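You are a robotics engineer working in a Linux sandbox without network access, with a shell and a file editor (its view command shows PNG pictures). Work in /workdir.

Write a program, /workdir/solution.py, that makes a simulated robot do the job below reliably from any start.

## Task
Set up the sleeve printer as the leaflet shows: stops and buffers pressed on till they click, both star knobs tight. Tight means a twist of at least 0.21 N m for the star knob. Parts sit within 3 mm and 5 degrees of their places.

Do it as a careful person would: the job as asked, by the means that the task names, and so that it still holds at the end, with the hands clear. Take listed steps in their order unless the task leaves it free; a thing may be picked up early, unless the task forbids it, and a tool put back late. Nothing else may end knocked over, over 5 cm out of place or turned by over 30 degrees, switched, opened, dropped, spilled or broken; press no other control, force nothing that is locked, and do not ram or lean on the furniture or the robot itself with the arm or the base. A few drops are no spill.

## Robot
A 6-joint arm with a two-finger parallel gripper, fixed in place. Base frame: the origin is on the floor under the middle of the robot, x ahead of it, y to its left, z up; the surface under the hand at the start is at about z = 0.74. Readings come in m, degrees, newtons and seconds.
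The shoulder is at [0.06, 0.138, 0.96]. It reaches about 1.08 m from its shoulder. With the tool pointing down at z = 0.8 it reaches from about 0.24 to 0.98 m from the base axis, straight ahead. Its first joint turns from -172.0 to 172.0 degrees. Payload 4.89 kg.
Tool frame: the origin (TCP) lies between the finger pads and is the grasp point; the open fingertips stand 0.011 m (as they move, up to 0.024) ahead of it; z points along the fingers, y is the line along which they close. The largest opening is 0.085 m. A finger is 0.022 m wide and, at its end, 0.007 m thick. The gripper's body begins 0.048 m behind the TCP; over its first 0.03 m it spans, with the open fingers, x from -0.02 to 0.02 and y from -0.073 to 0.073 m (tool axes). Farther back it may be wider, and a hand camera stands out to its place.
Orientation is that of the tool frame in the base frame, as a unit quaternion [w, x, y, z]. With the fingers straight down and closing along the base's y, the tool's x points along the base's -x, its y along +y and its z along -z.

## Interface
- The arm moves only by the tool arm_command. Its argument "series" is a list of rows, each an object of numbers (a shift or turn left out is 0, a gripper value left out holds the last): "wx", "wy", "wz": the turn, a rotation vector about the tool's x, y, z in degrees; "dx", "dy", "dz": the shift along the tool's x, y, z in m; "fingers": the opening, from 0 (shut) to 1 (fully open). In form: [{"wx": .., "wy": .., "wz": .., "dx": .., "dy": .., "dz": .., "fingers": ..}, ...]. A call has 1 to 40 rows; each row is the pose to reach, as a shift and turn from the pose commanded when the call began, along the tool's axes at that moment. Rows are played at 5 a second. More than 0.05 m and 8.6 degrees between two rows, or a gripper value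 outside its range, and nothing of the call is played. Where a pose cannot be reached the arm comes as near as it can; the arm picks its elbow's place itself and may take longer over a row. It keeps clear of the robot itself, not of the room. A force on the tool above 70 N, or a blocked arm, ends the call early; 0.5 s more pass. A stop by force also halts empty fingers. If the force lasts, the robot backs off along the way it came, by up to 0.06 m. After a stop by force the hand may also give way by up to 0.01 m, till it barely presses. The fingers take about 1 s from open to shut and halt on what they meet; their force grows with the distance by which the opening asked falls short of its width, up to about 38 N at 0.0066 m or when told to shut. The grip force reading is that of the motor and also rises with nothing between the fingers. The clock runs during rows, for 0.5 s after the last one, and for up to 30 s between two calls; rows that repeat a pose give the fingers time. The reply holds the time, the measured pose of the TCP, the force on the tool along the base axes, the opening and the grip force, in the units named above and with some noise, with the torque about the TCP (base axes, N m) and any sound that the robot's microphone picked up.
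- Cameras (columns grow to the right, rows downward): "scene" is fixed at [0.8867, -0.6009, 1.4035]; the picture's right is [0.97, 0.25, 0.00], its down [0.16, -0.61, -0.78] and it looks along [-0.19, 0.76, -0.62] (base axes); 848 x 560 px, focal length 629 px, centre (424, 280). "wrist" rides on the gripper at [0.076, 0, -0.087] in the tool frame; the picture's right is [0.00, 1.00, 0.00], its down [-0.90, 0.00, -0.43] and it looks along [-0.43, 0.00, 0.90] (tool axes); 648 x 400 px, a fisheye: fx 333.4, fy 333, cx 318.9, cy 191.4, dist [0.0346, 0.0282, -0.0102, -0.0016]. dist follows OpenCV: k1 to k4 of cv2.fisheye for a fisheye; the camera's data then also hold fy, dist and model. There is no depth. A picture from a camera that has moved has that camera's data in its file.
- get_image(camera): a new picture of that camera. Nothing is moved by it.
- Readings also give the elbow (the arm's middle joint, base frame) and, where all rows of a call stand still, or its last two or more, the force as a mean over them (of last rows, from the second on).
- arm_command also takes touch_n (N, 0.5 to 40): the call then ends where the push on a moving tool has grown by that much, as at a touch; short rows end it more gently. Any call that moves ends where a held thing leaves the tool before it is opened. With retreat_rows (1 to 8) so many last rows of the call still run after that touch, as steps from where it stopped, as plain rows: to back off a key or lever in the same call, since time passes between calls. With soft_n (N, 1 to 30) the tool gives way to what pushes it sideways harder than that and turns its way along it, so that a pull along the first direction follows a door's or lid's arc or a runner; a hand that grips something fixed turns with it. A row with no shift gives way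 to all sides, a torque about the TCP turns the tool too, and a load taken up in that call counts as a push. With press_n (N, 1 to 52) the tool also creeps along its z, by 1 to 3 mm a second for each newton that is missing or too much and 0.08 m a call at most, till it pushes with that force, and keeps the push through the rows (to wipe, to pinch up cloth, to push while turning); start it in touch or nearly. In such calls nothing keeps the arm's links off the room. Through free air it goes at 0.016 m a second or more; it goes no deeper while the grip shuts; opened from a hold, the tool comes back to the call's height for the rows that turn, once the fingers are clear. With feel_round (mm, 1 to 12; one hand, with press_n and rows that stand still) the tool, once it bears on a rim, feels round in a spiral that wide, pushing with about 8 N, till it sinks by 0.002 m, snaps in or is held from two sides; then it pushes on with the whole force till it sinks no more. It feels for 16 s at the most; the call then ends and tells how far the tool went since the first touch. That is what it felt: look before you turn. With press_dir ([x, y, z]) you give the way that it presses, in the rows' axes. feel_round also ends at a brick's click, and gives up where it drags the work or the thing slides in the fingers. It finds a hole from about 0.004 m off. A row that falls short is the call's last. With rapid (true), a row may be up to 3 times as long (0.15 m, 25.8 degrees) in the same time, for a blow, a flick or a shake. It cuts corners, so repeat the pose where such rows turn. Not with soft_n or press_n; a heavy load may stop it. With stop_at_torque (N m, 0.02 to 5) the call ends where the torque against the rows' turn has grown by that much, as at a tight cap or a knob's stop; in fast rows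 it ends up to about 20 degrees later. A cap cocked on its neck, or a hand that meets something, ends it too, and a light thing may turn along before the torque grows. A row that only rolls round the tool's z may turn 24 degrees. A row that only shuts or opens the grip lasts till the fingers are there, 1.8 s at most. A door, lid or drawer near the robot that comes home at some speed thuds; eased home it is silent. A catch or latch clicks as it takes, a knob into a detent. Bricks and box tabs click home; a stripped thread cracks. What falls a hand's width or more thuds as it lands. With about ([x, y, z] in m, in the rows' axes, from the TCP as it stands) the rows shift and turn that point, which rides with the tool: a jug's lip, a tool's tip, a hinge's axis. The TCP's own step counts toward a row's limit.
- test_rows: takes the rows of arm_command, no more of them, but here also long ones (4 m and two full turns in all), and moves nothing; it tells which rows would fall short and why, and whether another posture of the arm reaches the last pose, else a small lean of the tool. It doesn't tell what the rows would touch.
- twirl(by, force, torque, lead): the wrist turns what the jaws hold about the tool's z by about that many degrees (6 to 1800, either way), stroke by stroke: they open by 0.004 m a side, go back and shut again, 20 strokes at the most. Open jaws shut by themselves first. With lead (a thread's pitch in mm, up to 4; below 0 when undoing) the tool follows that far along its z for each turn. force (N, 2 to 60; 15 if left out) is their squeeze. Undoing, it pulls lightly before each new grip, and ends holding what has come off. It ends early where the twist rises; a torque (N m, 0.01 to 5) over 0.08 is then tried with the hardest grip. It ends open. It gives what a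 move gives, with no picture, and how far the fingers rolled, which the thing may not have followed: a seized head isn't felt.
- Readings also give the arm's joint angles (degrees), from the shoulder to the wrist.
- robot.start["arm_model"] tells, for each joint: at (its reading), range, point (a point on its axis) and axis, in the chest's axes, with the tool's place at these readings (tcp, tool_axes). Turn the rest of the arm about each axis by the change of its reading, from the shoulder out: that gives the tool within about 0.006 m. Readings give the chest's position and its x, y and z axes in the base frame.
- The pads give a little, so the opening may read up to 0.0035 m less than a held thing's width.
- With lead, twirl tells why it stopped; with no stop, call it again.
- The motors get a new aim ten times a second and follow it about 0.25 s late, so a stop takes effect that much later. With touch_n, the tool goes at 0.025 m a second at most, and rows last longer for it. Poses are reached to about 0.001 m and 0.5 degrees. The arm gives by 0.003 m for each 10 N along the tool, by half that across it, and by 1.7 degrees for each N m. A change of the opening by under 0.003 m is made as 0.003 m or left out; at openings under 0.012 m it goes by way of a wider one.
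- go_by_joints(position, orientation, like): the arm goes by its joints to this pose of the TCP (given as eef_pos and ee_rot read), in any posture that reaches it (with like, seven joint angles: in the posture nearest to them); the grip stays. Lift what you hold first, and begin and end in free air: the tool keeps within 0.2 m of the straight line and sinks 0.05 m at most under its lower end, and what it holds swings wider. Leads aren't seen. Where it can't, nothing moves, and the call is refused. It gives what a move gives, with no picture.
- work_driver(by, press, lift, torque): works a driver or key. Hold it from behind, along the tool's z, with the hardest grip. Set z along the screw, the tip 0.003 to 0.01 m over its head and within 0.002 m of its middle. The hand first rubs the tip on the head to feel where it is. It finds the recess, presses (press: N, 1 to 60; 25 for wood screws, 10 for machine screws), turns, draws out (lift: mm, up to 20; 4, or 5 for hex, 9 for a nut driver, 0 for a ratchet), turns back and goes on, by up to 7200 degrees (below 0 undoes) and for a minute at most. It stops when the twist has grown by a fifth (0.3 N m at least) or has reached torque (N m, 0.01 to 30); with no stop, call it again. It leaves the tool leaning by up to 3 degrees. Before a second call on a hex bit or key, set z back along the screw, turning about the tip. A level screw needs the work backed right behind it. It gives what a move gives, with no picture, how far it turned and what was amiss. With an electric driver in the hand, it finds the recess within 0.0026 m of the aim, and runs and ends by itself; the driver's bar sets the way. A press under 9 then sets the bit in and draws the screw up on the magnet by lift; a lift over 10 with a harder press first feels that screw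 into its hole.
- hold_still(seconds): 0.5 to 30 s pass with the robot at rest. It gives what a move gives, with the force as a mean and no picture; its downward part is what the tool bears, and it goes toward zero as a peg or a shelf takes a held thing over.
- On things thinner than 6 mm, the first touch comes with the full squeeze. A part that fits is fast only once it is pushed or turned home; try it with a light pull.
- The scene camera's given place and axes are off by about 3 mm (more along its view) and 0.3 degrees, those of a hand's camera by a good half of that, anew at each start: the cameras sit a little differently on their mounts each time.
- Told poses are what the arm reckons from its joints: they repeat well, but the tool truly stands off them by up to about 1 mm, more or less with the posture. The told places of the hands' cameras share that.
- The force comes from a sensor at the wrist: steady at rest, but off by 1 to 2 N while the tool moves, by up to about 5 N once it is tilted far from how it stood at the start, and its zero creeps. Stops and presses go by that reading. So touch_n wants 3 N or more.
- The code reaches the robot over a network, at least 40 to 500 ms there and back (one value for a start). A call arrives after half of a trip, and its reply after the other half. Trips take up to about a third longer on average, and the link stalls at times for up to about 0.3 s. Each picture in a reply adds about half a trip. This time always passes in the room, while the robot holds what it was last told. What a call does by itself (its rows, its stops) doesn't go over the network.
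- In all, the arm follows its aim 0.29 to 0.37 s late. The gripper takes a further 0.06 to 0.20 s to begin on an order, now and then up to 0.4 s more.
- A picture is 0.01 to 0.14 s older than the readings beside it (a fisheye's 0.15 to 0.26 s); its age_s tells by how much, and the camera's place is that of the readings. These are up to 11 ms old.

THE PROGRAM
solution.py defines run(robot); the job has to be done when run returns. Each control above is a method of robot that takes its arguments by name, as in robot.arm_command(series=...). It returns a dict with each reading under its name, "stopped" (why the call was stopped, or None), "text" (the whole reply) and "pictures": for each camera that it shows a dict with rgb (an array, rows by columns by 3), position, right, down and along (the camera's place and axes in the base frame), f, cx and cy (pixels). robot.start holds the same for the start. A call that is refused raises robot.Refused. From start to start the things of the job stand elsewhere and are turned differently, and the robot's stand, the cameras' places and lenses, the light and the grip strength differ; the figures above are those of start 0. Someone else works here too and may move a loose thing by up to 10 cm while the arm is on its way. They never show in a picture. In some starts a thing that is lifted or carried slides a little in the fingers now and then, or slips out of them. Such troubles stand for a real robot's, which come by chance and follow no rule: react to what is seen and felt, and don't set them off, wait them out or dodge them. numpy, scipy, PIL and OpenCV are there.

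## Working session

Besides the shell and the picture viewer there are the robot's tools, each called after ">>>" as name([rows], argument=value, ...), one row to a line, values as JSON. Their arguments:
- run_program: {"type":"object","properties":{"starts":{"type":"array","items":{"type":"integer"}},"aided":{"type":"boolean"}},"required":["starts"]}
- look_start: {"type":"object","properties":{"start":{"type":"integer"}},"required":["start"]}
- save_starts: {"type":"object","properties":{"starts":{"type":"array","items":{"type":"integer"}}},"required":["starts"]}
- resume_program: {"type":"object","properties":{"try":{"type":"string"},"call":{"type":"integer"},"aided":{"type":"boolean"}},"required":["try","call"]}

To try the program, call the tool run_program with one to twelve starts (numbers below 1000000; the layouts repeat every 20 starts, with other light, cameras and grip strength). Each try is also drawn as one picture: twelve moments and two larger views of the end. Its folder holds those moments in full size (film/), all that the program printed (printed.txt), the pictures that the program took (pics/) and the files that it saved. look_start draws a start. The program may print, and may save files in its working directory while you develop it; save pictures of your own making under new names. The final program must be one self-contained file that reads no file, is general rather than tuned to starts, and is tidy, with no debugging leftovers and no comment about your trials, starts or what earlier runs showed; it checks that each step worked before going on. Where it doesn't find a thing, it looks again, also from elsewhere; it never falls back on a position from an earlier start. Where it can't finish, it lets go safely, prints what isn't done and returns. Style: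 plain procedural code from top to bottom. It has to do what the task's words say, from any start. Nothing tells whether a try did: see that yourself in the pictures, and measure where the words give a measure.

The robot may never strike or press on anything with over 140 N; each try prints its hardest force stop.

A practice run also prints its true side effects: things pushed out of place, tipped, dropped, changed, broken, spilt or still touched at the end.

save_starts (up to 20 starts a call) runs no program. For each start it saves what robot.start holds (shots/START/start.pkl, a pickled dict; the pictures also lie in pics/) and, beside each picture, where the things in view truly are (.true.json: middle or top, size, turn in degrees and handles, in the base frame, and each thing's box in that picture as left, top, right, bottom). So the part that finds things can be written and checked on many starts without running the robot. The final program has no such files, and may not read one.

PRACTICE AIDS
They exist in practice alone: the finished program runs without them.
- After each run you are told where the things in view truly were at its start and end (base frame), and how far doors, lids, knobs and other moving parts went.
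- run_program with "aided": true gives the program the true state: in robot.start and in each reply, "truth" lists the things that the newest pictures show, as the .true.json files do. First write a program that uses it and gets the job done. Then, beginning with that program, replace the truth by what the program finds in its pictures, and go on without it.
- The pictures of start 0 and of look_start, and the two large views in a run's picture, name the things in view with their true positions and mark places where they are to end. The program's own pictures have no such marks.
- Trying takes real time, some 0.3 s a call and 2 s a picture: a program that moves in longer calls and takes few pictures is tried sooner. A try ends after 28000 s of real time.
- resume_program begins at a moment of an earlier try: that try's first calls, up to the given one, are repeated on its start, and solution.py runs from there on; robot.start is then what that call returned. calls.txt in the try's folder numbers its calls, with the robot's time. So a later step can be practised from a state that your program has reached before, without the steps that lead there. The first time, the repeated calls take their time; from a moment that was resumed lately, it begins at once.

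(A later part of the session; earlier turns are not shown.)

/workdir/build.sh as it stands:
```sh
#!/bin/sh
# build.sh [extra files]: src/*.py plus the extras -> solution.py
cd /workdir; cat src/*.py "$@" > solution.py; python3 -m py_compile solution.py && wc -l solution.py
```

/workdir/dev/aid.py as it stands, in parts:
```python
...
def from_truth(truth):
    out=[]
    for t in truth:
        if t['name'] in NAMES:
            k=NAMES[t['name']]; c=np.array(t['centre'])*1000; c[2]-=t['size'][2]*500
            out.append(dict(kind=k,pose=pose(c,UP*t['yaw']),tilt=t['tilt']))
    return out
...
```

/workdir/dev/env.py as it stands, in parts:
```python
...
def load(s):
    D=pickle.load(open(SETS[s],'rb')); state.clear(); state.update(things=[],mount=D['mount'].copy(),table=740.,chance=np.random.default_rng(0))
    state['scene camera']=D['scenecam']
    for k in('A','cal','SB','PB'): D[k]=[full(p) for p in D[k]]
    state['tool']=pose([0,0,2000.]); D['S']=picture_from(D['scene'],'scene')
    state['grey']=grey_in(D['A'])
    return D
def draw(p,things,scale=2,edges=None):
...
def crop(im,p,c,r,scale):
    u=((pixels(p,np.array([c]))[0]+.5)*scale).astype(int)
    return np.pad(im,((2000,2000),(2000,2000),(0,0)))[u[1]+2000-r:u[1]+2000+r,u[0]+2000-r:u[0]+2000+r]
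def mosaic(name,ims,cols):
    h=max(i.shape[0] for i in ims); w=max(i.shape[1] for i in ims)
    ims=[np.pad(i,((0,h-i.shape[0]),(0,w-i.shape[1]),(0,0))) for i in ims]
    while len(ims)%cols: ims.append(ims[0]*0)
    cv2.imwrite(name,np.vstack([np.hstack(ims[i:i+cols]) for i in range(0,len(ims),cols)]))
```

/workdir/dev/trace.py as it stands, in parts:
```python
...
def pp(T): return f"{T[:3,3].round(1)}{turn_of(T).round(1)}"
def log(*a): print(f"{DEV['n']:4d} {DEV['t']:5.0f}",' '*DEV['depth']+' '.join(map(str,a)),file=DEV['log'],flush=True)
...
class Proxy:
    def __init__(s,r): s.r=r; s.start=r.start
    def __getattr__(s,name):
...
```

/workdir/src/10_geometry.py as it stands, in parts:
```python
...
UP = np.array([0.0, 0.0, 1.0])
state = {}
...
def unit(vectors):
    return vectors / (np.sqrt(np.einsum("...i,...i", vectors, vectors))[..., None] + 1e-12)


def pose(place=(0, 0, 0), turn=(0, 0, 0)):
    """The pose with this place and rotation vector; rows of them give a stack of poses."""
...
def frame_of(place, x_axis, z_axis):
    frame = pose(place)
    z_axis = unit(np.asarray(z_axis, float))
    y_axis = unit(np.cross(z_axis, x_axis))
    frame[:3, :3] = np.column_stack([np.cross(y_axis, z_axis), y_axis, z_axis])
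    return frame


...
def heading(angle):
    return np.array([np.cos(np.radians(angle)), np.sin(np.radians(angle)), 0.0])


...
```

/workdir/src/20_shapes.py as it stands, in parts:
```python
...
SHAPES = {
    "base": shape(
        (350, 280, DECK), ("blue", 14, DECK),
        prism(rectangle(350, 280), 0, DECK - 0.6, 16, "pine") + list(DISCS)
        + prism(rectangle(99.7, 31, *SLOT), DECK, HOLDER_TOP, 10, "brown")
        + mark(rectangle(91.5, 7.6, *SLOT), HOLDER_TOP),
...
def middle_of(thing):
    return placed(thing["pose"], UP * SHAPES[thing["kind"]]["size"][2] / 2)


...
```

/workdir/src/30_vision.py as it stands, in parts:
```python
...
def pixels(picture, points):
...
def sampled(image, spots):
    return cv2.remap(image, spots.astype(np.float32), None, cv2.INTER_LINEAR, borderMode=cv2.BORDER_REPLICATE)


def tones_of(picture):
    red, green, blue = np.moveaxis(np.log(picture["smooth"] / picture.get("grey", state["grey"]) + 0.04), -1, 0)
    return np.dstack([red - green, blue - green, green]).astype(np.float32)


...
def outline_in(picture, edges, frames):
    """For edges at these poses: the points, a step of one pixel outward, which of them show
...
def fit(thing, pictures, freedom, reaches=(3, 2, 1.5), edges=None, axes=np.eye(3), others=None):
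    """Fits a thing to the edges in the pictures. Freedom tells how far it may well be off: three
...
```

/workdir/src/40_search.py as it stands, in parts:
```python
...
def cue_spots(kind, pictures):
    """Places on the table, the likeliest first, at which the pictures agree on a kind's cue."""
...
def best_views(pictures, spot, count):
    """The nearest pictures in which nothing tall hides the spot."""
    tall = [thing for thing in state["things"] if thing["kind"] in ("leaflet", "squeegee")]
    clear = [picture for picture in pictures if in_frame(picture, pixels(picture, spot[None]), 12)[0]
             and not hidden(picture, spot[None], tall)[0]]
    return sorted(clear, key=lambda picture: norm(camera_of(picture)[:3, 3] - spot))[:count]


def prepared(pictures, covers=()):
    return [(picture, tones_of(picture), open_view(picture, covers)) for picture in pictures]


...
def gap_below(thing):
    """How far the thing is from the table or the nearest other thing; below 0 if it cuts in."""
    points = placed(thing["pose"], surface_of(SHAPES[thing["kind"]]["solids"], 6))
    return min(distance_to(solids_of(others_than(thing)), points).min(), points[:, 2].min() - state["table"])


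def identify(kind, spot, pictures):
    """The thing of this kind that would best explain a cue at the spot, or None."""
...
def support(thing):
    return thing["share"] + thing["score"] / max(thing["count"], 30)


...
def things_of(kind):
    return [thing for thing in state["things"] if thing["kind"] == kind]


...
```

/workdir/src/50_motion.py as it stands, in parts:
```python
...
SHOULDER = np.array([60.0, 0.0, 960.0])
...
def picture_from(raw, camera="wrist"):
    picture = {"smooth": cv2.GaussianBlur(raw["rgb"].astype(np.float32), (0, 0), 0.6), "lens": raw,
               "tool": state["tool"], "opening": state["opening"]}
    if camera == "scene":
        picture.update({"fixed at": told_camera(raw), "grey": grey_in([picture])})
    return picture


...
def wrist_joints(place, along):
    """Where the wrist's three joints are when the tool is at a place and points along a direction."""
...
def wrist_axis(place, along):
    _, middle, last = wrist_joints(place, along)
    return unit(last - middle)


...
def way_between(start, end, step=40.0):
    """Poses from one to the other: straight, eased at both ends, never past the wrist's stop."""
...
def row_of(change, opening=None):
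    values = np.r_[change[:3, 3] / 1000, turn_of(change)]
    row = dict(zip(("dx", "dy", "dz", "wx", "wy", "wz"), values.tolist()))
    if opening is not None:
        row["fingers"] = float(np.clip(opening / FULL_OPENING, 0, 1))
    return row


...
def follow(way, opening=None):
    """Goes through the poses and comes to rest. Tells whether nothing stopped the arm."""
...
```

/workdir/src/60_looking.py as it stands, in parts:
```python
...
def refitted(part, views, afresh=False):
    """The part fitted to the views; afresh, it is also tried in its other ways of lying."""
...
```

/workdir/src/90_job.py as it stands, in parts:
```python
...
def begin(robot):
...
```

>>> run_program(starts=[2,11,14], aided=true)

```text
start 2: the program ran to its end; ended at 1054 s after 414 calls; force stops 0; side effects: none; picture: runs/010_start2/film.png
truly, at the start (base frame, m): printer base middle [0.64, 0.039, 0.765], turned -45.0 degrees; printing bed middle [0.457, 0.244, 0.755], turned 33.0 degrees; orange screen middle [0.336, 0.396, 0.757], turned -136.0 degrees; clamp plate middle [0.816, -0.152, 0.75], turned -43.0 degrees; clamp plate middle [0.874, -0.207, 0.75], turned -43.0 degrees; small squeegee middle [0.928, -0.077, 0.788], turned -43.0 degrees; blank sleeve pack middle [1.008, -0.244, 0.756], turned 18.0 degrees; register stop middle [0.744, -0.236, 0.755], turned -32.0 degrees; register stop middle [0.945, -0.162, 0.755], turned -46.0 degrees; register stop middle [0.798, -0.297, 0.755], turned 127.0 degrees; rubber buffer middle [0.796, -0.187, 0.756], turned -176.0 degrees; rubber buffer middle [0.842, -0.275, 0.756], turned 107.0 degrees; star knob middle [0.855, -0.119, 0.758], turned 92.0 degrees; star knob middle [0.891, -0.156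, 0.758], turned 143.0 degrees; hinge plate middle [0.72, 0.119, 0.787], turned to -0.0 degrees (shut 0.0, open 100.0); screen board middle [0.395, 0.277, 0.743], turned -48.0 degrees
truly, at the end (base frame, m): printer base middle [0.64, 0.039, 0.765], turned -45.0 degrees; printing bed middle [0.667, 0.066, 0.776], turned -45.0 degrees; orange screen middle [0.336, 0.396, 0.757], turned -136.0 degrees; clamp plate middle [0.816, -0.152, 0.75], turned -43.0 degrees; clamp plate middle [0.874, -0.207, 0.75], turned -43.0 degrees; small squeegee middle [0.928, -0.077, 0.788], turned -43.0 degrees; blank sleeve pack middle [1.008, -0.244, 0.756], turned 18.0 degrees; register stop middle [0.567, 0.166, 0.777], turned -50.0 degrees; register stop middle [0.945, -0.162, 0.755], turned -46.0 degrees; register stop middle [0.798, -0.297, 0.755], turned 127.0 degrees; rubber buffer middle [0.796, -0.187, 0.756], turned -176.0 degrees; rubber buffer middle [0.842, -0.275, 0.756], turned 107.0 degrees; star knob middle [0.855, -0.119, 0.758], turned 92.0 degrees; star knob middle [0.891, -0.156, 0.758], turned 143.0 degrees; screen board middle [0.395, 0.277, 0.743], turned -48.0 degrees
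truly, parts that move: hinge plate turns from 0 (shut) to 100 (open) degrees: -0 at the start, -0 to -0 on the way, -0 at the end
CRASH bot))
         ~~~~^^^^^^^^^^^^^^
  File "solution.py", line 1335, in run
    except (Unfinished, robot.Refused) as trouble:
        print(f"Stopped because {trouble}. Not done:", ", ".join(kind for kind, _ in steps))
TypeError: catching classes that do not inherit from BaseException is not allowed

start 11: the program ran to its end; ended at 1369 s after 496 calls; force stops 0; side effects: none; picture: runs/010_start11/film.png
truly, at the start (base frame, m): printer base middle [0.64, 0.18, 0.765], turned -45.0 degrees; printing bed middle [0.478, 0.425, 0.755], turned 40.0 degrees; orange screen middle [0.298, 0.465, 0.757], turned -145.0 degrees; clamp plate middle [0.793, -0.011, 0.75], turned 31.0 degrees; clamp plate middle [0.88, -0.068, 0.75], turned 127.0 degrees; small squeegee middle [0.923, 0.074, 0.788], turned -45.0 degrees; blank sleeve pack middle [1.02, 0.009, 0.756], turned 55.0 degrees; register stop middle [0.786, -0.203, 0.749], turned -61.0 degrees; register stop middle [0.833, -0.089, 0.755], turned 33.0 degrees; register stop middle [0.862, -0.114, 0.755], turned 119.0 degrees; rubber buffer middle [0.673, -0.054, 0.749], turned -139.0 degrees; rubber buffer middle [0.781, -0.15, 0.756], turned -148.0 degrees; star knob middle [0.825, 0.1, 0.754], turned 48.0 degrees; star knob middle [0.88, 0.008, 0.758], turned 48.0 degrees
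truly, at the end (base frame, m): printer base middle [0.64, 0.18, 0.765], turned -45.0 degrees; printing bed middle [0.667, 0.206, 0.776], turned -45.0 degrees; orange screen middle [0.298, 0.465, 0.757], turned -145.0 degrees; clamp plate middle [0.793, -0.011, 0.75], turned 31.0 degrees; clamp plate middle [0.88, -0.068, 0.75], turned 127.0 degrees; small squeegee middle [0.923, 0.074, 0.788], turned -45.0 degrees; blank sleeve pack middle [1.02, 0.009, 0.756], turned 55.0 degrees; register stop middle [0.689, 0.13, 0.777], turned 56.0 degrees; register stop middle [0.567, 0.307, 0.777], turned 2.0 degrees; register stop middle [0.59, 0.229, 0.777], turned 176.0 degrees; rubber buffer middle [0.9, -0.138, 0.756], turned -99.0 degrees; rubber buffer middle [0.535, 0.251, 0.778], turned -103.0 degrees; star knob middle [0.825, 0.1, 0.754], turned 48.0 degrees; star knob middle [0.88, 0.008, 0.758], turned 48.0 degrees
truly, parts that move: hinge plate turns from 0 (shut) to 100 (open) degrees: -0 at the start, -0 to -0 on the way, -0 at the end
CRASH bot))
         ~~~~^^^^^^^^^^^^^^
  File "solution.py", line 1335, in run
    except (Unfinished, robot.Refused) as trouble:
        print(f"Stopped because {trouble}. Not done:", ", ".join(kind for kind, _ in steps))
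TypeError: catching classes that do not inherit from BaseException is not allowed

start 14: the program ran to its end; ended at 213 s after 74 calls; force stops 0; side effects: none; picture: runs/010_start14/film.png
truly, at the start (base frame, m): printer base middle [0.675, 0.216, 0.765], turned -45.0 degrees; printing bed middle [0.498, 0.393, 0.755], turned 51.0 degrees; orange screen middle [0.38, 0.558, 0.757], turned 21.0 degrees; clamp plate middle [0.87, 0.028, 0.75], turned 119.0 degrees; clamp plate middle [0.882, -0.061, 0.75], turned 47.0 degrees; small squeegee middle [0.958, 0.11, 0.788], turned -45.0 degrees; blank sleeve pack middle [0.938, -0.176, 0.755], turned 83.0 degrees; register stop middle [0.746, -0.063, 0.755], turned 40.0 degrees; register stop middle [0.846, -0.034, 0.755], turned 145.0 degrees; register stop middle [0.972, -0.012, 0.755], turned 141.0 degrees; rubber buffer middle [1.04, 0.05, 0.756], turned -106.0 degrees; rubber buffer middle [0.832, -0.121, 0.756], turned 172.0 degrees; star knob middle [0.874, 0.115, 0.758], turned 72.0 degrees; star knob middle [0.8, -0.05, 0.758], turned 141.0 degrees; screen board middle [0.426, 0.451, 0.743], turned -39.0 degrees; hinge plate middle [0.755, 0.296, 0.787], turned to -0.0 degrees (shut 0.0, open 100.0)
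truly, at the end (base frame, m): printer base middle [0.675, 0.216, 0.765], turned -45.0 degrees; printing bed middle [0.498, 0.393, 0.755], turned 51.0 degrees; orange screen middle [0.38, 0.558, 0.757], turned 21.0 degrees; clamp plate middle [0.87, 0.028, 0.75], turned 119.0 degrees; clamp plate middle [0.882, -0.061, 0.75], turned 47.0 degrees; small squeegee middle [0.958, 0.11, 0.788], turned -45.0 degrees; blank sleeve pack middle [0.938, -0.176, 0.755], turned 83.0 degrees; register stop middle [0.746, -0.063, 0.755], turned 40.0 degrees; register stop middle [0.846, -0.034, 0.755], turned 145.0 degrees; register stop middle [0.972, -0.012, 0.755], turned 141.0 degrees; rubber buffer middle [1.04, 0.05, 0.756], turned -106.0 degrees; rubber buffer middle [0.832, -0.121, 0.756], turned 172.0 degrees; star knob middle [0.874, 0.115, 0.758], turned 72.0 degrees; star knob middle [0.8, -0.05, 0.758], turned 141.0 degrees
truly, parts that move: hinge plate turns from 0 (shut) to 100 (open) degrees: -0 at the start, -0 to -0 on the way, -0 at the end
CRASH bot))
         ~~~~^^^^^^^^^^^^^^
  File "solution.py", line 1335, in run
    except (Unfinished, robot.Refused) as trouble:
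        print(f"Stopped because {trouble}. Not done:", ", ".join(kind for kind, _ in steps))
TypeError: catching classes that do not inherit from BaseException is not allowed
```

```bash
cd /workdir; sed -i 's/def __init__(s,r): s.r=r; s.start=r.start/def __init__(s,r): s.r=r; s.start=r.start; s.Refused=r.Refused/' dev/trace.py; cut -c1-230 runs/010_start11/log.txt | head -90
```

```text
  43    99  calibrate 3.11 8 mount [ 74.7   1.3 -85.2][-20.2 -19.9  88.3] base [639.7 180.4 739.8][ -0.1   0.2 -44.9] 
  43    99  calibrate 0.21 17 mount [ 74.8   1.1 -85. ][-20.3 -19.9  88.3] base [639.7 180.4 739.8][ -0.1   0.1 -44.9] 
  67   183 survey missing ['squeegee'] (25s)
  76   212   refitted bed views 3 ok True sup 1.87 share 0.96 n 393 col 0.84 moved 0.4 
  76   212  measure bed True [477.5 425.  754.9] tilt 0.3 err [-0.5  0.  -0.1] yaw 0.1 tilt 0.3/0 
  76   212  plan_move tip [-48.   0.   3.] w 56 open 68 lean 0/0 roll -8/55 to [ 0.  38.  27.4] 
  84   235  pick True w 56.1 F [0.5, 0.0, -3.8] off [-0.3  0.   0.1][-0.   0.3 -0.1] first 0.87/53 [ 0.1 -0.7 -0. ][-2.9 -0.2  0.2] 
  89   249   follow_slide 1.15 err [-0.4  0.1  0.2] yaw 0.1 tilt 0.2/0 
  90   252   let_go at [ 0.7 -0.2 -0.1][ 0.1 -0.2  0.1] F [0.1, 0.0, -0.8]
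  92   256  insert True 
 101   279   refitted bed views 3 ok True sup 1.86 share 0.95 n 405 col 0.74 moved 0.9 
 101   279  measure bed True [666.8 206.4 775.9] tilt 0.2 err [-0.2  0.4 -0.1] yaw 0.1 tilt 0.2/0 
 101   279  sits_on True [ 0.7 -0.5 -0.2][ 0.3 -0.1  0. ] 
 101   279 install ======== bed done 
 114   307   refitted stop views 3 ok True sup 1.76 share 0.96 n 135 col 0.59 moved 0.3 
 114   307   refitted   other knob views 2 ok False sup 1.25 share 0.69 n 204 col 0.57 moved 0.9 
 114   307  measure stop True [832.9 -88.8 755. ] tilt 0.0 err [-0.1  0.2  0. ] tilt 0.0/0 
 114   307  plan_move tip [-3.5  0.   3. ] w 18 open 30 lean 0/0 roll -3/63 to [-141.5   38.    27.4] 
 123   334  pick True w 18.0 F [0.8, -0.3, -0.2] off [ 0.5  0.  -0.1][-0.  -0.   0.2] first 0.78/41 [-1.6 -0.1  2.3][-0.2  0.   0. ] 
 131   353   follow_slide 1.08 err [ 0.3 -0.5 -0.3] tilt 0.2/0 
 132   356   let_go at [-0.1  0.2  1.2][0.1 0.1 0.1] F [1.1, -0.1, 0.2]
 134   361  insert True 
 143   382   refitted stop views 3 ok True sup 1.78 share 0.97 n 127 col 0.58 moved 0.5 
 143   382  measure stop True [566.4 307.2 777.4] tilt 0.0 err [ 0.4  0.2 -0.6] tilt 0.0/0 
 143   382  sits_on True [ 0.  -0.1  0.5][ 0.1 -0.1 39.6] 
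 147   396     > arm_command {'touch_n': 5} z 0.811 F [0.6, 0.3, 0.8] T [-0.04, 0.06, 0.01] w 0.0 stopped in row 8: the force on the tool changed by as much as was asked; the commanded pose now lies on the row's line, as far along
 148   400     > arm_command {'press_n': 20} z 0.8106 F [-4.7, -1.7, 21.5] T [-0.08, 0.21, 0.01] w 0.0 
 149   404     > arm_command {'press_n': 35} z 0.8095 F [-5.3, -2.7, 36.2] T [-0.12, 0.36, 0.04] w 0.0 heard: snap
 150   406  press_home True 
 150   406 install ======== stop done 
 165   441   refitted stop views 3 ok True sup 1.76 share 0.96 n 135 col 0.59 moved 0.4 
 165   441  measure stop True [ 862.  -113.9  755.2] tilt 0.0 err [-0.   0.1  0.2] tilt 0.0/0 
 165   441  plan_move tip [-7.  0.  3.] w 18 open 30 lean 0/0 roll -6/-35 to [-70.   -0.5  27.4] 
 174   468  pick True w 18.0 F [0.6, -0.4, -0.4] off [ 0.3 -0.2 -0.2][-0.  -0.2  0.1] first 0.91/33 [-1.7 -0.1  2.1][-0.2  0.2 -0. ] 
 180   482   follow_slide 1.19 err [-0.2 -0.2 -0.1] tilt 0.2/0 
 181   486   let_go at [ 0.1 -0.2  0.8][-0.   0.1  0. ] F [0.5, -0.4, 3.2]
 183   490  insert True 
 192   512   refitted stop views 3 ok True sup 1.70 share 0.89 n 125 col 0.60 moved 0.5 
 192   512  measure stop True [590.  229.8 777.2] tilt 0.0 err [-0.  -0.2 -0.8] tilt 0.0/0 
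 192   512  sits_on True [-0.1  0.2  0.5][-0.  -0.2 97.5] 
 197   528     > arm_command {'touch_n': 5} z 0.811 F [0.4, -0.4, 0.2] T [0.05, 0.04, 0.02] w 0.0 stopped in row 7: the force on the tool changed by as much as was asked; the commanded pose now lies on the row's line, as far along
 198   532     > arm_command {'press_n': 20} z 0.8098 F [-3.8, -0.8, 18.8] T [0.0, 0.22, 0.02] w 0.0 heard: snap
 199   534  press_home True 
 199   534 install ======== stop done 
 214   570   refitted stop views 3 ok True sup 1.75 share 0.85 n 153 col 0.85 moved 0.8 
 214   570   refitted   other buffer views 3 ok False sup 1.52 share 0.93 n 133 col 0.24 moved 0.4 
 214   570  measure stop True [ 785.8 -202.4  748.7] tilt 87.4 err [-0.2  0.6 -0.3] tilt 87.4/87 
 214   570  plan_move tip [0.  0.  8.5] w 18 open 30 lean 42/45 roll 108/10 to [408.6 -59.6   5.7] 
 224   605  pick True w 18.0 F [0.2, -0.3, -0.2] off [-0.2  0.2  0. ][-0.7 -0.2  0.8] first 0.78/37 [ 0.3  0.  -0.3][-0.1 -0.1  0.1] 
 229   625     > arm_command {'touch_n': 4} z 0.7715 F [-0.8, 1.8, 0.6] T [-0.22, -0.16, -0.07] w 0.0177 stopped in row 9: the force on the tool changed by as much as was asked; the commanded pose now lies on the row's line, as fa
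 229   625   let_go at [-0.   0.1  1.1][ 0.3 -0.3 -0.4] F [-0.8, 1.8, 0.6]
 231   629  put_down True 
 246   666   refitted stop views 3 ok True sup 1.72 share 0.91 n 135 col 0.59 moved 0.7 
 246   666   refitted   other buffer views 3 ok False sup 1.49 share 0.89 n 133 col 0.23 moved 0.6 
 246   666  measure stop True [ 886.6 -150.7  754.8] tilt 0.0 err [-0.4  0.3 -0.2] tilt 0.0/0 
 246   666  plan_move tip [-7.  0.  3.] w 18 open 30 lean 0/0 roll -7/-46 to [70.  -0.5 27.4] 
 256   694  pick True w 18.0 F [0.5, 0.0, -0.1] off [-0.3 -0.3 -0.1][-0.  -0.2  0. ] first 0.81/36 [-1.7 -0.2  2. ][-1.1  0.3  0. ] 
 261   706   follow_slide 1.07 err [ 0.2  0.6 -0.1] tilt 0.2/0 
 262   709   let_go at [ 0.2 -0.3  0.8][ 0.2 -0.3 -0.1] F [0.4, 0.0, 2.3]
 264   714  insert True 
 273   736   refitted stop views 3 ok True sup 1.65 share 0.88 n 126 col 0.54 moved 0.6 
 273   736  measure stop True [689.  130.7 777.1] tilt 0.0 err [-0.   0.7 -0.9] tilt 0.0/0 
 273   736  sits_on True [-0.1  0.1  0.6][ 0.  -0.1 70.5] 
 277   750     > arm_command {'touch_n': 5} z 0.8111 F [0.2, -0.2, 1.0] T [-0.02, -0.01, 0.01] w 0.0 stopped in row 7: the force on the tool changed by as much as was asked; the commanded pose now lies on the row's line, as far al
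 278   754     > arm_command {'press_n': 20} z 0.8107 F [-1.4, 0.2, 18.3] T [0.03, 0.1, 0.02] w 0.0 
 279   758     > arm_command {'press_n': 35} z 0.8095 F [-5.7, 0.1, 36.0] T [0.02, 0.3, 0.01] w 0.0 heard: snap
 280   760  press_home True 
 280   760 install ======== stop done (8s)
 295   794   refitted buffer views 3 ok True sup 1.31 share 0.76 n 127 col 0.53 moved 7.9 
 295   794  measure buffer True [673.4 -53.9 748.7] tilt 91.6 err [ 0.4  0.1 -0.3] tilt 91.6/88 
 295   794  plan_move tip [0.  0.  8.5] w 18 open 30 lean 47/45 roll 16/11 to [408.6 -39.6   5.7] 
 305   826  pick True w 15.3 F [1.6, -2.5, 0.5] off [0.  1.9 0.3][ 0.8 -0.  -0.8] first 0.67/33 [ 0.3  0.2 -1. ][ 0.1  1.  -0.1] 
 311   847     > arm_command {'touch_n': 4} z 0.772 F [-0.6, 2.0, 0.7] T [-0.27, -0.16, -0.12] w 0.0165 stopped in row 9: the force on the tool changed by as much as was asked; the commanded pose now lies on the row's line, as far
 311   847   let_go at [-0.1  0.2  1.3][-0.  -0.3  0. ] F [-0.6, 2.0, 0.7]
 313   852  put_down True 
 328   888   refitted buffer views 3 ok True sup 1.55 share 0.93 n 135 col 0.28 moved 0.7 
 328   888   refitted   other buffer views 3 ok False sup 1.52 share 0.93 n 135 col 0.24 moved 1.9 
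 328   888  measure buffer True [ 780.7 -149.9  755.7] tilt 0.0 err [-0.3  0.1 -0.3] tilt 0.0/0 
 328   888  plan_move tip [0. 0. 3.] w 18 open 30 lean 0/0 roll 6/-2 to [-125.   -24.5   27.4] 
 337   913  pick True w 15.9 F [0.5, -0.3, 0.3] off [-0.2 -0.1  0. ][0. 0. 0.] first 0.83/24 [-2.6 -0.3  3.3][-0.4  1.8  0. ] 
 342   926   follow_slide 1.19 err [ 1.1  0.2 -0.3] tilt 0.2/0 
 343   929     > arm_command {'touch_n': 5} z 0.798 F [0.0, -0.1, 0.1] T [0.03, -0.13, 0.02] w 0.0177 stopped in row 8: the force on the tool changed by as much as was asked; the commanded pose now lies on the row's line, as far a
 343   929   let_go at [ 0.4 -0.1  3.1][ 0.3 -0.4 -0.2] F [0.0, -0.1, 0.1]
 345   933  insert True 
 355   958   refitted buffer views 3 ok False sup 1.39 share 0.94 n 135 col 0.00 moved 0.9 
 355   958  measure buffer False [534.  251.4 777.4] tilt 0.1 err [-1.   0.4 -0.6] tilt 0.1/0 
 414  1133   travel FAILED goal [-136.4  300.8  943.8][ 31.3 177.3   0. ] at [229.4 255.7 925.7][ 89.7 145.   -7.2] 
 415  1134   travel FAILED goal [-72.4 230.4 943.8][ 137.9 -115.7    0. ] at [229.6 255.7 925.7][ 89.8 145.1  -7.4] 
 416  1140   travel FAILED goal [ 302.9 -257.2  952.9][115.7 137.9   0. ] at [229.6 255.7 925.7][ 89.8 145.1  -7.4] 
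 417  1141   travel FAILED goal [ 273.9 -347.9  952.9][  61.6 -169.1   -0. ] at [229.6 255.7 925.7][ 89.8 145.1  -7.4] 
```

```bash
cd /workdir; tail -n +91 runs/010_start11/log.txt | grep -v "travel FAILED" | cut -c1-200 | head -24; echo; grep -v -E "refitted [a-z]* views . ok True|> arm" runs/010_start2/log.txt | cut -c1-200 | head -40; echo; cut -c1-200 runs/010_start14/log.txt | head -20
```

```text
 423  1161  survey missing ['squeegee', 'buffer'] (45s)
 436  1191   refitted buffer views 3 ok False sup 1.47 share 0.87 n 135 col 0.24 moved 0.7 
 436  1191  measure buffer False [ 900.3 -137.3  756.5] tilt 0.5 err [0.3 0.7 0.5] tilt 0.5/180 
 495  1369 Traceback (most recent call last):
  File "solution.py", line 1332, in run
    install(*steps[0])
    ~~~~~~~^^^^^^^^^^^
  File "solution.py", line 1376, in g
    try: r=f(*a,**k)
           ~^^^^^^^^
  File "solution.py", line 1305, in install
    part = locate(kind, seat)
  File "solution.py", line 1296, in locate
    survey()
    ~~~~~~^^
  File "solution.py", line 1376, in g
    try: r=f(*a,**k)
           ~^^^^^^^^
  File "solution.py", line 897, in survey
    pictures += look_around(middle_of(guess), 300, 2, state["things"])
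                ~~~~~~~~~~~^^^^^^^^^^^^^^^^^^^^^^^^^^^^^^^^^^^^^^^^^^^
  File "solution.py", line 824, in look_around
    return pictures_from(tools[sorted(set(chosen), key=lambda i: order * rolls[i])])
  File "solution.py", line 805, in pictures_from

  44    97  calibrate 0.99 8 mount [ 73.9  -0.6 -87.2][-20.  -19.9  88.4] base [640.2  39.8 739.9][  0.1   0.1 -45. ] 
  44    97  calibrate 0.23 17 mount [ 73.7  -0.7 -87.6][-20.  -19.8  88.4] base [640.2  39.8 740.1][  0.1   0.  -45. ] 
  68   182  travel FAILED goal [216.1 301.9 965.9][  61.6 -169.1   -0. ] at [219.1 311.1 966.4][  43.3 -174.6   -0.2] 
  73   199 survey missing ['squeegee'] (30s)
  81   219  measure bed True [457.  244.9 755.5] tilt 0.3 err [0.  0.9 0.5] yaw -0.2 tilt 0.3/0 
  81   219  plan_move tip [-48.   0.   3.] w 56 open 68 lean 0/0 roll -20/42 to [ 0.  38.  27.4] 
  89   241  pick True w 56.0 F [0.1, -0.1, -3.5] off [-0.4 -0.   0.4][-0.   0.  -0.3] first 0.75/51 [-0.  -0.   0.4][-0.1  0.1 -0. ] 
  99   262   follow_slide 2.96 err [0.2 1.  0.3] yaw 0.1 tilt 2.5/0 
 103   268   follow_slide 0.37 err [0.9 0.6 0.2] yaw 0.1 tilt 0.2/3 
 104   271   let_go at [-0.1 -0.3  0.8][-0.1  0.1  0.1] F [-0.4, -0.5, -0.1]
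 106   275  insert True 
 115   296  measure bed True [666.7  67.  776. ] tilt 0.3 err [0.7 1.  0. ] yaw 0.1 tilt 0.3/0 
 115   296  sits_on True [-0.6  0.1 -0.5][ 0.3 -0.1  0. ] 
 115   296 install ======== bed done 
 128   323  measure stop True [ 744.3 -234.7  755.5] tilt 0.0 err [0.3 1.3 0.5] tilt 0.0/0 
 128   323  plan_move tip [-7.  0.  3.] w 18 open 30 lean 0/0 roll -3/49 to [-141.5   38.    27.4] 
 137   348  pick True w 18.0 F [-0.6, 0.0, 0.2] off [-0.1  0.   0.3][-0.  -0.1  0. ] first 0.66/35 [-3.2  0.1  2.5][-0.   1.5  0. ] 
 143   363   follow_slide 0.71 err [ 0.3  0.8 -0.3] tilt 0.2/0 
 144   366   let_go at [0.  0.4 0.5][-0.2 -0.2  0.4] F [-0.6, 0.2, 1.1]
 146   370  insert True 
 155   391  measure stop True [567.2 166.7 778.3] tilt 0.0 err [0.2 0.7 0.3] tilt 0.0/0 
 155   391  sits_on True [0.1 0.2 1.2][-0.1 -0.1  3.4] 
 163   416  press_home True 
 163   416 install ======== stop done 
 178   448   refitted stop views 3 ok False sup 1.13 share 0.67 n 135 col 0.42 moved 0.6 
 178   448  measure stop False [ 945.6 -161.   755.8] tilt 1.5 err [0.6 1.  0.8] tilt 1.5/0 
 223   563   travel FAILED goal [207.2 326.4 985.6][  61.6 -169.1   -0. ] at [218.  325.  985.6][  61.2 -169.2   -0.2] 
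 226   570  survey missing ['squeegee'] (25s)
 240   606   refitted stop views 3 ok False sup 1.17 share 0.70 n 136 col 0.46 moved 0.6 
 240   606  measure stop False [ 945.4 -161.3  755.8] tilt 1.7 err [0.4 0.7 0.8] tilt 1.7/0 
 279   702   travel FAILED goal [ 186.5  312.3 1003. ][  61.6 -169.1   -0. ] at [ 231.1  320.7 1003.4][-134.4  119.6   -0.2] 
 289   734  survey missing ['squeegee'] (27s)
 303   770   refitted stop views 3 ok False sup 1.15 share 0.69 n 136 col 0.44 moved 0.2 
 303   770  measure stop False [ 945.4 -161.3  755.3] tilt 2.0 err [0.4 0.7 0.3] tilt 2.0/0 
 323   802   travel FAILED goal [572.6  39.8 964.4][  0. 180.   0.] at [ 252.3  346.1 1025.3][-136.   104.9  -12.3] 
 350   887  survey missing ['squeegee'] (26s)
 364   922   refitted stop views 3 ok False sup 1.15 share 0.68 n 136 col 0.45 moved 0.5 
 364   922  measure stop False [ 945.5 -161.3  755.4] tilt 1.5 err [0.5 0.7 0.4] tilt 1.5/0 
 405  1026   travel FAILED goal [189.4 322.  989.8][  61.6 -169.1   -0. ] at [205.2 336.9 990.7][  45.7 -174.    -0.2] 
 414  1054  survey missing ['squeegee'] (26s)

  43   103  calibrate 2.28 8 mount [ 74.4   0.7 -88.2][-20.2 -20.   88.5] base [675.4 215.6 739.9][ -0.    0.  -45.1] 
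  43   103  calibrate 0.19 17 mount [ 74.4   0.4 -88.3][-20.2 -19.9  88.5] base [675.4 215.6 739.9][ -0.    0.  -45.1] 
  73   213 Traceback (most recent call last):
  File "solution.py", line 1330, in run
    survey(find_base())
    ~~~~~~^^^^^^^^^^^^^
  File "solution.py", line 1376, in g
    try: r=f(*a,**k)
           ~^^^^^^^^
  File "solution.py", line 897, in survey
    pictures += look_around(middle_of(guess), 300, 2, state["things"])
                ~~~~~~~~~~~^^^^^^^^^^^^^^^^^^^^^^^^^^^^^^^^^^^^^^^^^^^
  File "solution.py", line 824, in look_around
    return pictures_from(tools[sorted(set(chosen), key=lambda i: order * rolls[i])])
  File "solution.py", line 805, in pictures_from
    if in_reach(tool) and slack_at(tool[None], FULL_OPENING, solids).min() > 5 and travel(tool, FULL_OPENING)]
                                                                                   ~~~~~~^^^^^^^^^^^^^^^^^^^^
  File "solution.py", line 1376, in g
    try: r=f(*a,**k)
           ~^^^^^^^^
```

```bash
cd /workdir; tail -5 runs/010_start14/log.txt | cut -c1-300; sed -n 66,72p runs/010_start2/calls.txt | cut -c1-400; cat > dev/exp2.py <<'E'
def run(robot):
    begin(robot); out=[]
    def test(T):
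        r=robot.test_rows(series=[row_of(inv(state['tool'])@T)]); return r
    def at(az,r,z,roll,lean=0):
        p=SHOULDER*[1,1,0]+heading(az)*r+UP*z; along=unit(-UP*np.cos(np.radians(lean))+heading(az)*np.sin(np.radians(lean)))
        return frame_of(p,-wrist_axis(p,along),along)@pose(turn=UP*roll)
    for T in (at(15,480,900,0),at(15,200,950,0),at(15,1000,900,0)):
        r=test(T); log({k:v for k,v in r.items() if k!='pictures'})
    for az in (15,60):
      follow(way_between(state['tool'],at(az,500,950,0)))
      for lean in (0,-25,25):
       for z in (800,880,960,1060):
        line=''
        for roll in (0,90,-90,160):
            line+=' '
            for r in (440,400,360,330,300,270,240):
                t=test(at(az,r,z,roll,lean))['text']; out.append((az,lean,z,roll,r,t)); line+='.' if 'short' not in t.replace('no row','XX').replace('falls short','') else 'X'
        log(az,lean,z,line)
    pickle.dump(out,open('reach.pkl','wb'))
E
./build.sh dev/trace.py dev/exp2.py
cat > dev/replay.py <<'E'
exec(open('/workdir/dev/env.py').read())
def load_run(name):
    d=glob.glob(f'/workdir/runs/{name}')[0]; M=pickle.load(open(d+'/meta.pkl','rb')); files=sorted(f for f in glob.glob(d+'/pics/*.png') if not f.split('/')[-1].startswith('000'))
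    files.sort(key=lambda f:int(f.split('/')[-1].split('_')[0]))
    assert len(files)==len(M),(len(files),len(M))
    for m,f in zip(M,files): m['file']=f
    return M
def pic(m):
    state['tool']=m['tool']; state['opening']=m['opening']
    return picture_from(dict(m['lens'],rgb=cv2.imread(m['file'])[:,:,::-1]),m['camera'])
def enter(m):
    state.update(things=[dict(t) for t in m['things']],mount=m['mount'].copy(),table=m['table'],grey=m['grey'],chance=np.random.default_rng(0),load=None,homes={},stale=False)
    if things_of('base'): state['base']=things_of('base')[0]
def true_things(m): return from_truth(m['truth'])
E
cat > dev/t13.py <<'E'
exec(open('/workdir/dev/replay.py').read())
M=load_run('010_start2'); ims=[]
V=[m for m in M if 166<=m['n']<=178]; enter(V[-1]); P=[pic(m) for m in V]
part=min(things_of('stop'),key=lambda t:norm(middle_of(t)-[945,-161,755])); seen=refitted(part,prepared(P))
for p in P:
    one=fit(seen,[p],(2,2,0,0,0,0),others=[]); print(pp(p['tool']),norm(wrist_joints(p['tool'][:3,3],p['tool'][:3,2])[0]-SHOULDER).round(),one['share'],one['pose'][:3,3]-seen['pose'][:3,3])
    ims.append(crop(draw(p,[seen],6),p,middle_of(seen),170,6))
V=[m for m in M if m['n']<=73 and m['camera']=='wrist']; enter([m for m in M if m['n']>73][0]); P=[pic(m) for m in V]
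c=np.array([928,-77,800.]); sp=cue_spots('squeegee',P); print(np.array(sp[:14]).round())
t=identify('squeegee',c,P); print(pp(t['pose']),t['share'],support(t),t['colour'],gap_below(t))
for p in best_views(P,c,3): ims.append(crop(draw(p,[t],3),p,c,170,3))
mosaic('v/a.png',ims,3)
E
python3 dev/t13.py
```

```text
    except (Unfinished, robot.Refused) as trouble:
        print(f"Stopped because {trouble}. Not done:", ", ".join(kind for kind, _ in steps))
TypeError: catching classes that do not inherit from BaseException is not allowed

  73   213 end; real 150 cpu 32
66 175.0 s get_image
67 180.0 s arm_command
68 181.8 s arm_command
69 189.7 s arm_command
70 189.8 s get_image
71 194.8 s arm_command
72 199.1 s arm_command
1434 solution.py
[931.9 -85.6 844.1] [ 99.15 118.86 -26.59] 746.0 0.15217391304347827 [-1.61 -1.98  0.  ]
[ 924.4 -153.2  871.6] [ 31.31 177.26   0.18] 783.0 0.9333333333333333 [-0.1  -0.15  0.  ]
[ 919.4 -205.3  861.8] [-83.4  144.28  11.1 ] 770.0 0.8444444444444444 [0.08 0.05 0.  ]
[[ 978.  136.  795.]
 [ 858.  216.  795.]
 [ 914.  -64.  823.]
 [ 250.  352.  802.]
 [ 282.  296.  802.]
 [ 866.  376.  795.]
 [ 738.  280.  795.]
 [ 802.    0.  822.]
 [ 450.  448.  802.]
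 [ 898.  344.  795.]
 [ 370.  504.  818.]
 [1034.  -88.  795.]
 [ 530.  216.  795.]]
[928.97 -75.02 748.84] [ -0.14  -1.09 136.74] 0.8451882845188284 1.8290609415604977 0.9975082636846135 -9.469571503469524
```

View /workdir/v/a.png

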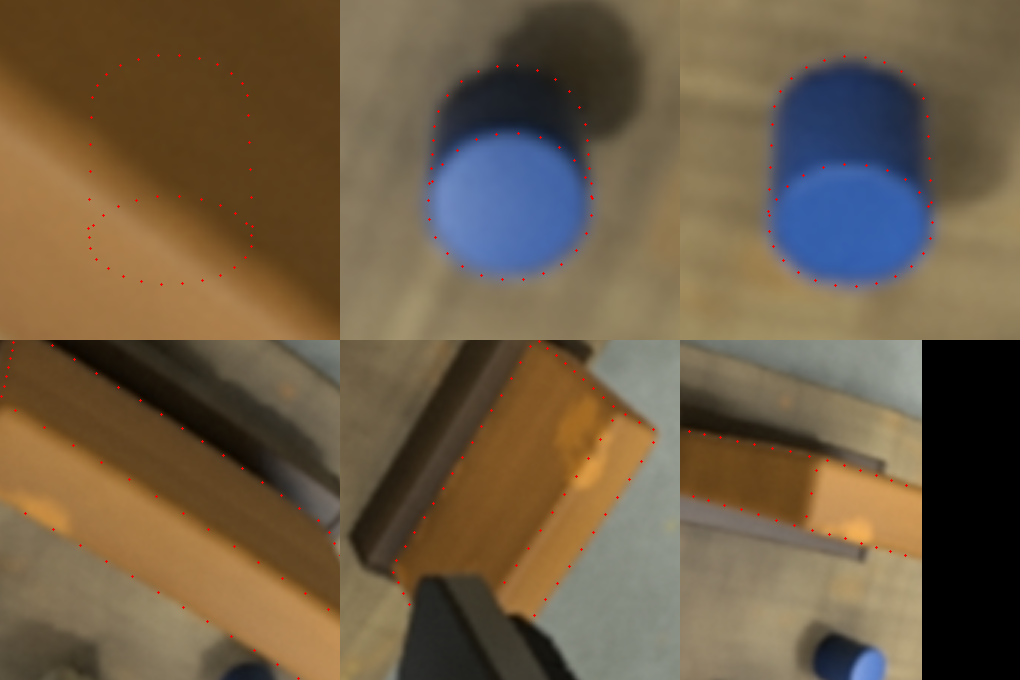

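>>> run_program(starts=[2], aided=true)

```text
start 2: the program ran to its end; ended at 122 s after 677 calls; force stops 0; side effects: none; picture: runs/011_start2/film.png
truly, at the start (base frame, m): printer base middle [0.64, 0.039, 0.765], turned -45.0 degrees; printing bed middle [0.457, 0.244, 0.755], turned 33.0 degrees; orange screen middle [0.336, 0.396, 0.757], turned -136.0 degrees; clamp plate middle [0.816, -0.152, 0.75], turned -43.0 degrees; clamp plate middle [0.874, -0.207, 0.75], turned -43.0 degrees; small squeegee middle [0.928, -0.077, 0.788], turned -43.0 degrees; blank sleeve pack middle [1.008, -0.244, 0.756], turned 18.0 degrees; register stop middle [0.744, -0.236, 0.755], turned -32.0 degrees; register stop middle [0.945, -0.162, 0.755], turned -46.0 degrees; register stop middle [0.798, -0.297, 0.755], turned 127.0 degrees; rubber buffer middle [0.796, -0.187, 0.756], turned -176.0 degrees; rubber buffer middle [0.842, -0.275, 0.756], turned 107.0 degrees; star knob middle [0.855, -0.119, 0.758], turned 92.0 degrees; star knob middle [0.891, -0.156, 0.758], turned 143.0 degrees; hinge plate middle [0.72, 0.119, 0.787], turned to -0.0 degrees (shut 0.0, open 100.0); screen board middle [0.395, 0.277, 0.743], turned -48.0 degrees
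truly, at the end (base frame, m): printer base middle [0.64, 0.039, 0.765], turned -45.0 degrees; printing bed middle [0.457, 0.244, 0.755], turned 33.0 degrees; orange screen middle [0.336, 0.396, 0.757], turned -136.0 degrees; clamp plate middle [0.816, -0.152, 0.75], turned -43.0 degrees; clamp plate middle [0.874, -0.207, 0.75], turned -43.0 degrees; small squeegee middle [0.928, -0.077, 0.788], turned -43.0 degrees; blank sleeve pack middle [1.008, -0.244, 0.756], turned 18.0 degrees; register stop middle [0.744, -0.236, 0.755], turned -32.0 degrees; register stop middle [0.945, -0.162, 0.755], turned -46.0 degrees; register stop middle [0.798, -0.297, 0.755], turned 127.0 degrees; rubber buffer middle [0.796, -0.187, 0.756], turned -176.0 degrees; rubber buffer middle [0.842, -0.275, 0.756], turned 107.0 degrees; star knob middle [0.855, -0.119, 0.758], turned 92.0 degrees; star knob middle [0.891, -0.156, 0.758], turned 143.0 degrees; screen board middle [0.395, 0.277, 0.743], turned -48.0 degrees
truly, parts that move: hinge plate turns from 0 (shut) to 100 (open) degrees: -0 at the start, -0 to -0 on the way, -0 at the end
```

```bash
cd /workdir; cut -c1-700 runs/011_start2/log.txt | grep -v "> test" | head -40; python3 - <<'E'
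import pickle,collections,re
o=pickle.load(open('runs/011_start2/reach.pkl','rb'))
c=collections.Counter(re.sub(r'-?[\d.]+','#',x[-1])[:400] for x in o)
for k,v in c.most_common(8): print(v,k)
E
grep -n -B3 -A3 "Refused" runs/010_start14/log.txt | cut -c1-300 | head -20
```

```text
   0     0 {'stopped': None, 'text': 'every row is in reach', 'every row is in reach': '', 'truth': [{'name': 'printer base', 'centre': [0.64, 0.039, 0.765], 'size': [0.35, 0.28, 0.05], 'yaw': -45.0, 'tilt': 0, 'foot_top_z': [0.74, 0.79]}, {'name': 'printing bed', 'centre': [0.457, 0.244, 0.755], 'size': [0.262, 0.056, 0.018], 'yaw': 33.0, 'tilt': 0, 'foot_top_z': [0.746, 0.764]}, {'name': 'orange screen', 'centre': [0.336, 0.396, 0.757], 'size': [0.3, 0.15, 0.022], 'yaw': -136.0, 'tilt': 4, 'foot_top_z': [0.74, 0.774]}, {'name': 'clamp plate', 'centre': [0.816, -0.152, 0.75], 'size': [0.044, 0.024, 0.009], 'yaw': -43.0, 'tilt': 0, 'foot_top_z': [0.746, 0.755]}, {'name': 'clamp plate', 'cent
   0     0 {'stopped': None, 'text': 'every row is in reach', 'every row is in reach': '', 'truth': [{'name': 'printer base', 'centre': [0.64, 0.039, 0.765], 'size': [0.35, 0.28, 0.05], 'yaw': -45.0, 'tilt': 0, 'foot_top_z': [0.74, 0.79]}, {'name': 'printing bed', 'centre': [0.457, 0.244, 0.755], 'size': [0.262, 0.056, 0.018], 'yaw': 33.0, 'tilt': 0, 'foot_top_z': [0.746, 0.764]}, {'name': 'orange screen', 'centre': [0.336, 0.396, 0.757], 'size': [0.3, 0.15, 0.022], 'yaw': -136.0, 'tilt': 4, 'foot_top_z': [0.74, 0.774]}, {'name': 'clamp plate', 'centre': [0.816, -0.152, 0.75], 'size': [0.044, 0.024, 0.009], 'yaw': -43.0, 'tilt': 0, 'foot_top_z': [0.746, 0.755]}, {'name': 'clamp plate', 'cent
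   0     0 {'stopped': None, 'text': 'would fall short: row 1 (row 1: joint 3 at its end (1 is at the shoulder); short by 0.105 m and 1.0 degrees; no clear posture reaches the last pose from here)', 'would fall short': 'row 1 (row 1: joint 3 at its end (1 is at the shoulder); short by 0.105 m and 1.0 degrees; no clear posture reaches the last pose from here)', 'truth': [{'name': 'printer base', 'centre': [0.64, 0.039, 0.765], 'size': [0.35, 0.28, 0.05], 'yaw': -45.0, 'tilt': 0, 'foot_top_z': [0.74, 0.79]}, {'name': 'printing bed', 'centre': [0.457, 0.244, 0.755], 'size': [0.262, 0.056, 0.018], 'yaw': 33.0, 'tilt': 0, 'foot_top_z': [0.746, 0.764]}, {'name': 'orange screen', 'centre': [0.336, 
   0     0 15 0 800  ......X ......X ......X ......X
   0     0 15 0 880  ....... ....... ....... .......
   0     0 15 0 960  ....... ....... ....... .......
   0     0 15 0 1060  ....... ....... ....... .......
   0     0 15 -25 800  ....... ....... ....... .......
   0     0 15 -25 880  ....... ....... ....... .......
   0     0 15 -25 960  ....... ....... ....... .......
   0     0 15 -25 1060  ....... ....... ....... .......
   0     0 15 25 800  ..XXXXX ..XXXXX ..XXXXX ..XXXXX
   0     0 15 25 880  ...XXXX ...XXXX ...XXXX ...XXXX
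   0     0 15 25 960  ......X ......X ......X ....XXX
   0     0 15 25 1060  ....... ....... ....... ....XXX
   0     0 60 0 800  ......X ......X ......X ......X
   0     0 60 0 880  ....... ....... ....... .......
   0     0 60 0 960  ...XXXX ...XXXX ...XXXX ...XXXX
   0     0 60 0 1060  ..XXXXX ..XXXXX ..XXXXX ..XXXXX
   0     0 60 -25 800  ....... ....... ....... .......
   0     0 60 -25 880  ....... ....... ....... .......
   0     0 60 -25 960  ....... ....... ....... .......
   0     0 60 -25 1060  ......X ......X ......X ......X
   0     0 60 25 800  ..XXXXX ..XXXXX ..XXXXX ..XXXXX
   0     0 60 25 880  ...XXXX ...XXXX ...XXXX ...XXXX
   0     0 60 25 960  ......X ......X ..XXXXX ....XXX
   0     0 60 25 1060  XXXXXXX XXX.... XXXXXXX XXX.XXX
510 every row is in reach
112 would fall short: row # (row #: the arm would meet the robot's body; short by # m and # degrees; no clear posture reaches the last pose from here; it does with the tool turned by [#, #, #] degrees about the base axes)
44 would fall short: row # (row #: the arm would meet the robot's body; short by # m and # degrees; another posture of the arm reaches the last pose)
5 would fall short: row # (row #: joint # at its end (# is at the shoulder); short by # m and # degrees; another posture of the arm reaches the last pose)
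1 would fall short: row # (row #: joint # at its end (# is at the shoulder); short by # m and # degrees; no clear posture reaches the last pose from here; it does with the tool turned by [#, #, #] degrees about the base axes)
34-           ~~~~~~~~~~~~^^
37:Refused: row 3 steps farther than a row can; nothing moved
38-
39-During handling of the above exception, another exception occurred:
40-
--
43-    try: _run(Proxy(robot))
44-         ~~~~^^^^^^^^^^^^^^
45-  File "solution.py", line 1335, in run
46:    except (Unfinished, robot.Refused) as trouble:
47-        print(f"Stopped because {trouble}. Not done:", ", ".join(kind for kind, _ in steps))
48-TypeError: catching classes that do not inherit from BaseException is not allowed
49-
```

```bash
cd /workdir; cat > dev/t14.py <<'E'
exec(open('/workdir/dev/replay.py').read())
REF=pickle.load(open('dev/ref.pkl','rb'))
def inner(p,t):
    E=SHAPES[t['kind']]['edges']; pts,step,shown,out=outline_in(p,E,t['pose']); k=shown&out&(E[:,13]==E[0,13])
    if k.sum()<5: return np.zeros((0,3))
    return sampled(tones_of(p),pixels(p,pts[k]-step[k]*1.8)[None])[0]
np.set_printoptions(precision=2)
for kind in ('buffer','pack','stop','knob'):
    A=[]
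    for s in SETS:
        D=load(s)
        for t in REF[s]:
            if t['kind']==kind and t['tilt']<5:
                for p in best_views(D['PB'],middle_of(t),3): A.append(inner(p,t))
    A=np.concatenate(A); print(kind,*[np.percentile(A[:,i],[5,25,50,75,95]) for i in range(3)])
M=load_run('010_start11'); ims=[]
for lo,hi,c in ((346,355,(534,251,777)),(424,436,(900,-137,756)),(281,295,(673,-54,749)),(200,214,(786,-203,749))):
    V=[m for m in M if lo<=m['n']<=hi][-3:]; enter(V[-1]); P=[pic(m) for m in V]
    t=dict(kind='buffer',pose=pose(np.array(c)-UP*10))
    A=np.concatenate([inner(p,t) for p in P]); print(*[np.percentile(A[:,i],[5,25,50,75,95]) for i in range(3)])
    for p in P: ims.append(np.clip(crop(draw(p,[],5),p,c,125,5)*2.5,0,255).astype(np.uint8))
mosaic('v/a.png',ims,6)
E
python3 dev/t14.py
```

```text
buffer [0.01 0.05 0.07 0.12 0.19] [-0.37 -0.16 -0.04  0.01  0.06] [-1.63 -1.29 -0.94 -0.71 -0.52]
pack [-0.03 -0.02 -0.    0.03  0.14] [-0.21  0.01  0.1   0.13  0.14] [-0.72 -0.16  0.56  0.7   0.8 ]
stop [-0.39 -0.29 -0.21 -0.1   0.03] [0.11 0.37 0.48 0.54 0.6 ] [-1.05 -0.68 -0.27 -0.06  0.11]
knob [0.01 0.02 0.03 0.05 0.1 ] [-0.14 -0.03  0.    0.02  0.04] [-0.2   0.24  0.56  0.63  0.72]
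[0.02 0.07 0.16 0.2  0.23] [-0.51 -0.36 -0.23 -0.07  0.04] [-1.44 -1.2  -0.89 -0.75 -0.54]
[0.03 0.07 0.1  0.13 0.15] [-0.31 -0.24 -0.11 -0.05  0.05] [-1.37 -1.2  -0.86 -0.68 -0.53]
[-0.02 -0.    0.01  0.04  0.15] [-0.16 -0.02  0.02  0.04  0.08] [-2.3  -1.39 -1.15 -0.88 -0.09]
[-0.51 -0.39 -0.27 -0.12 -0.02] [0.03 0.26 0.48 0.55 0.64] [-1.04 -0.71 -0.26 -0.1   0.1 ]
```

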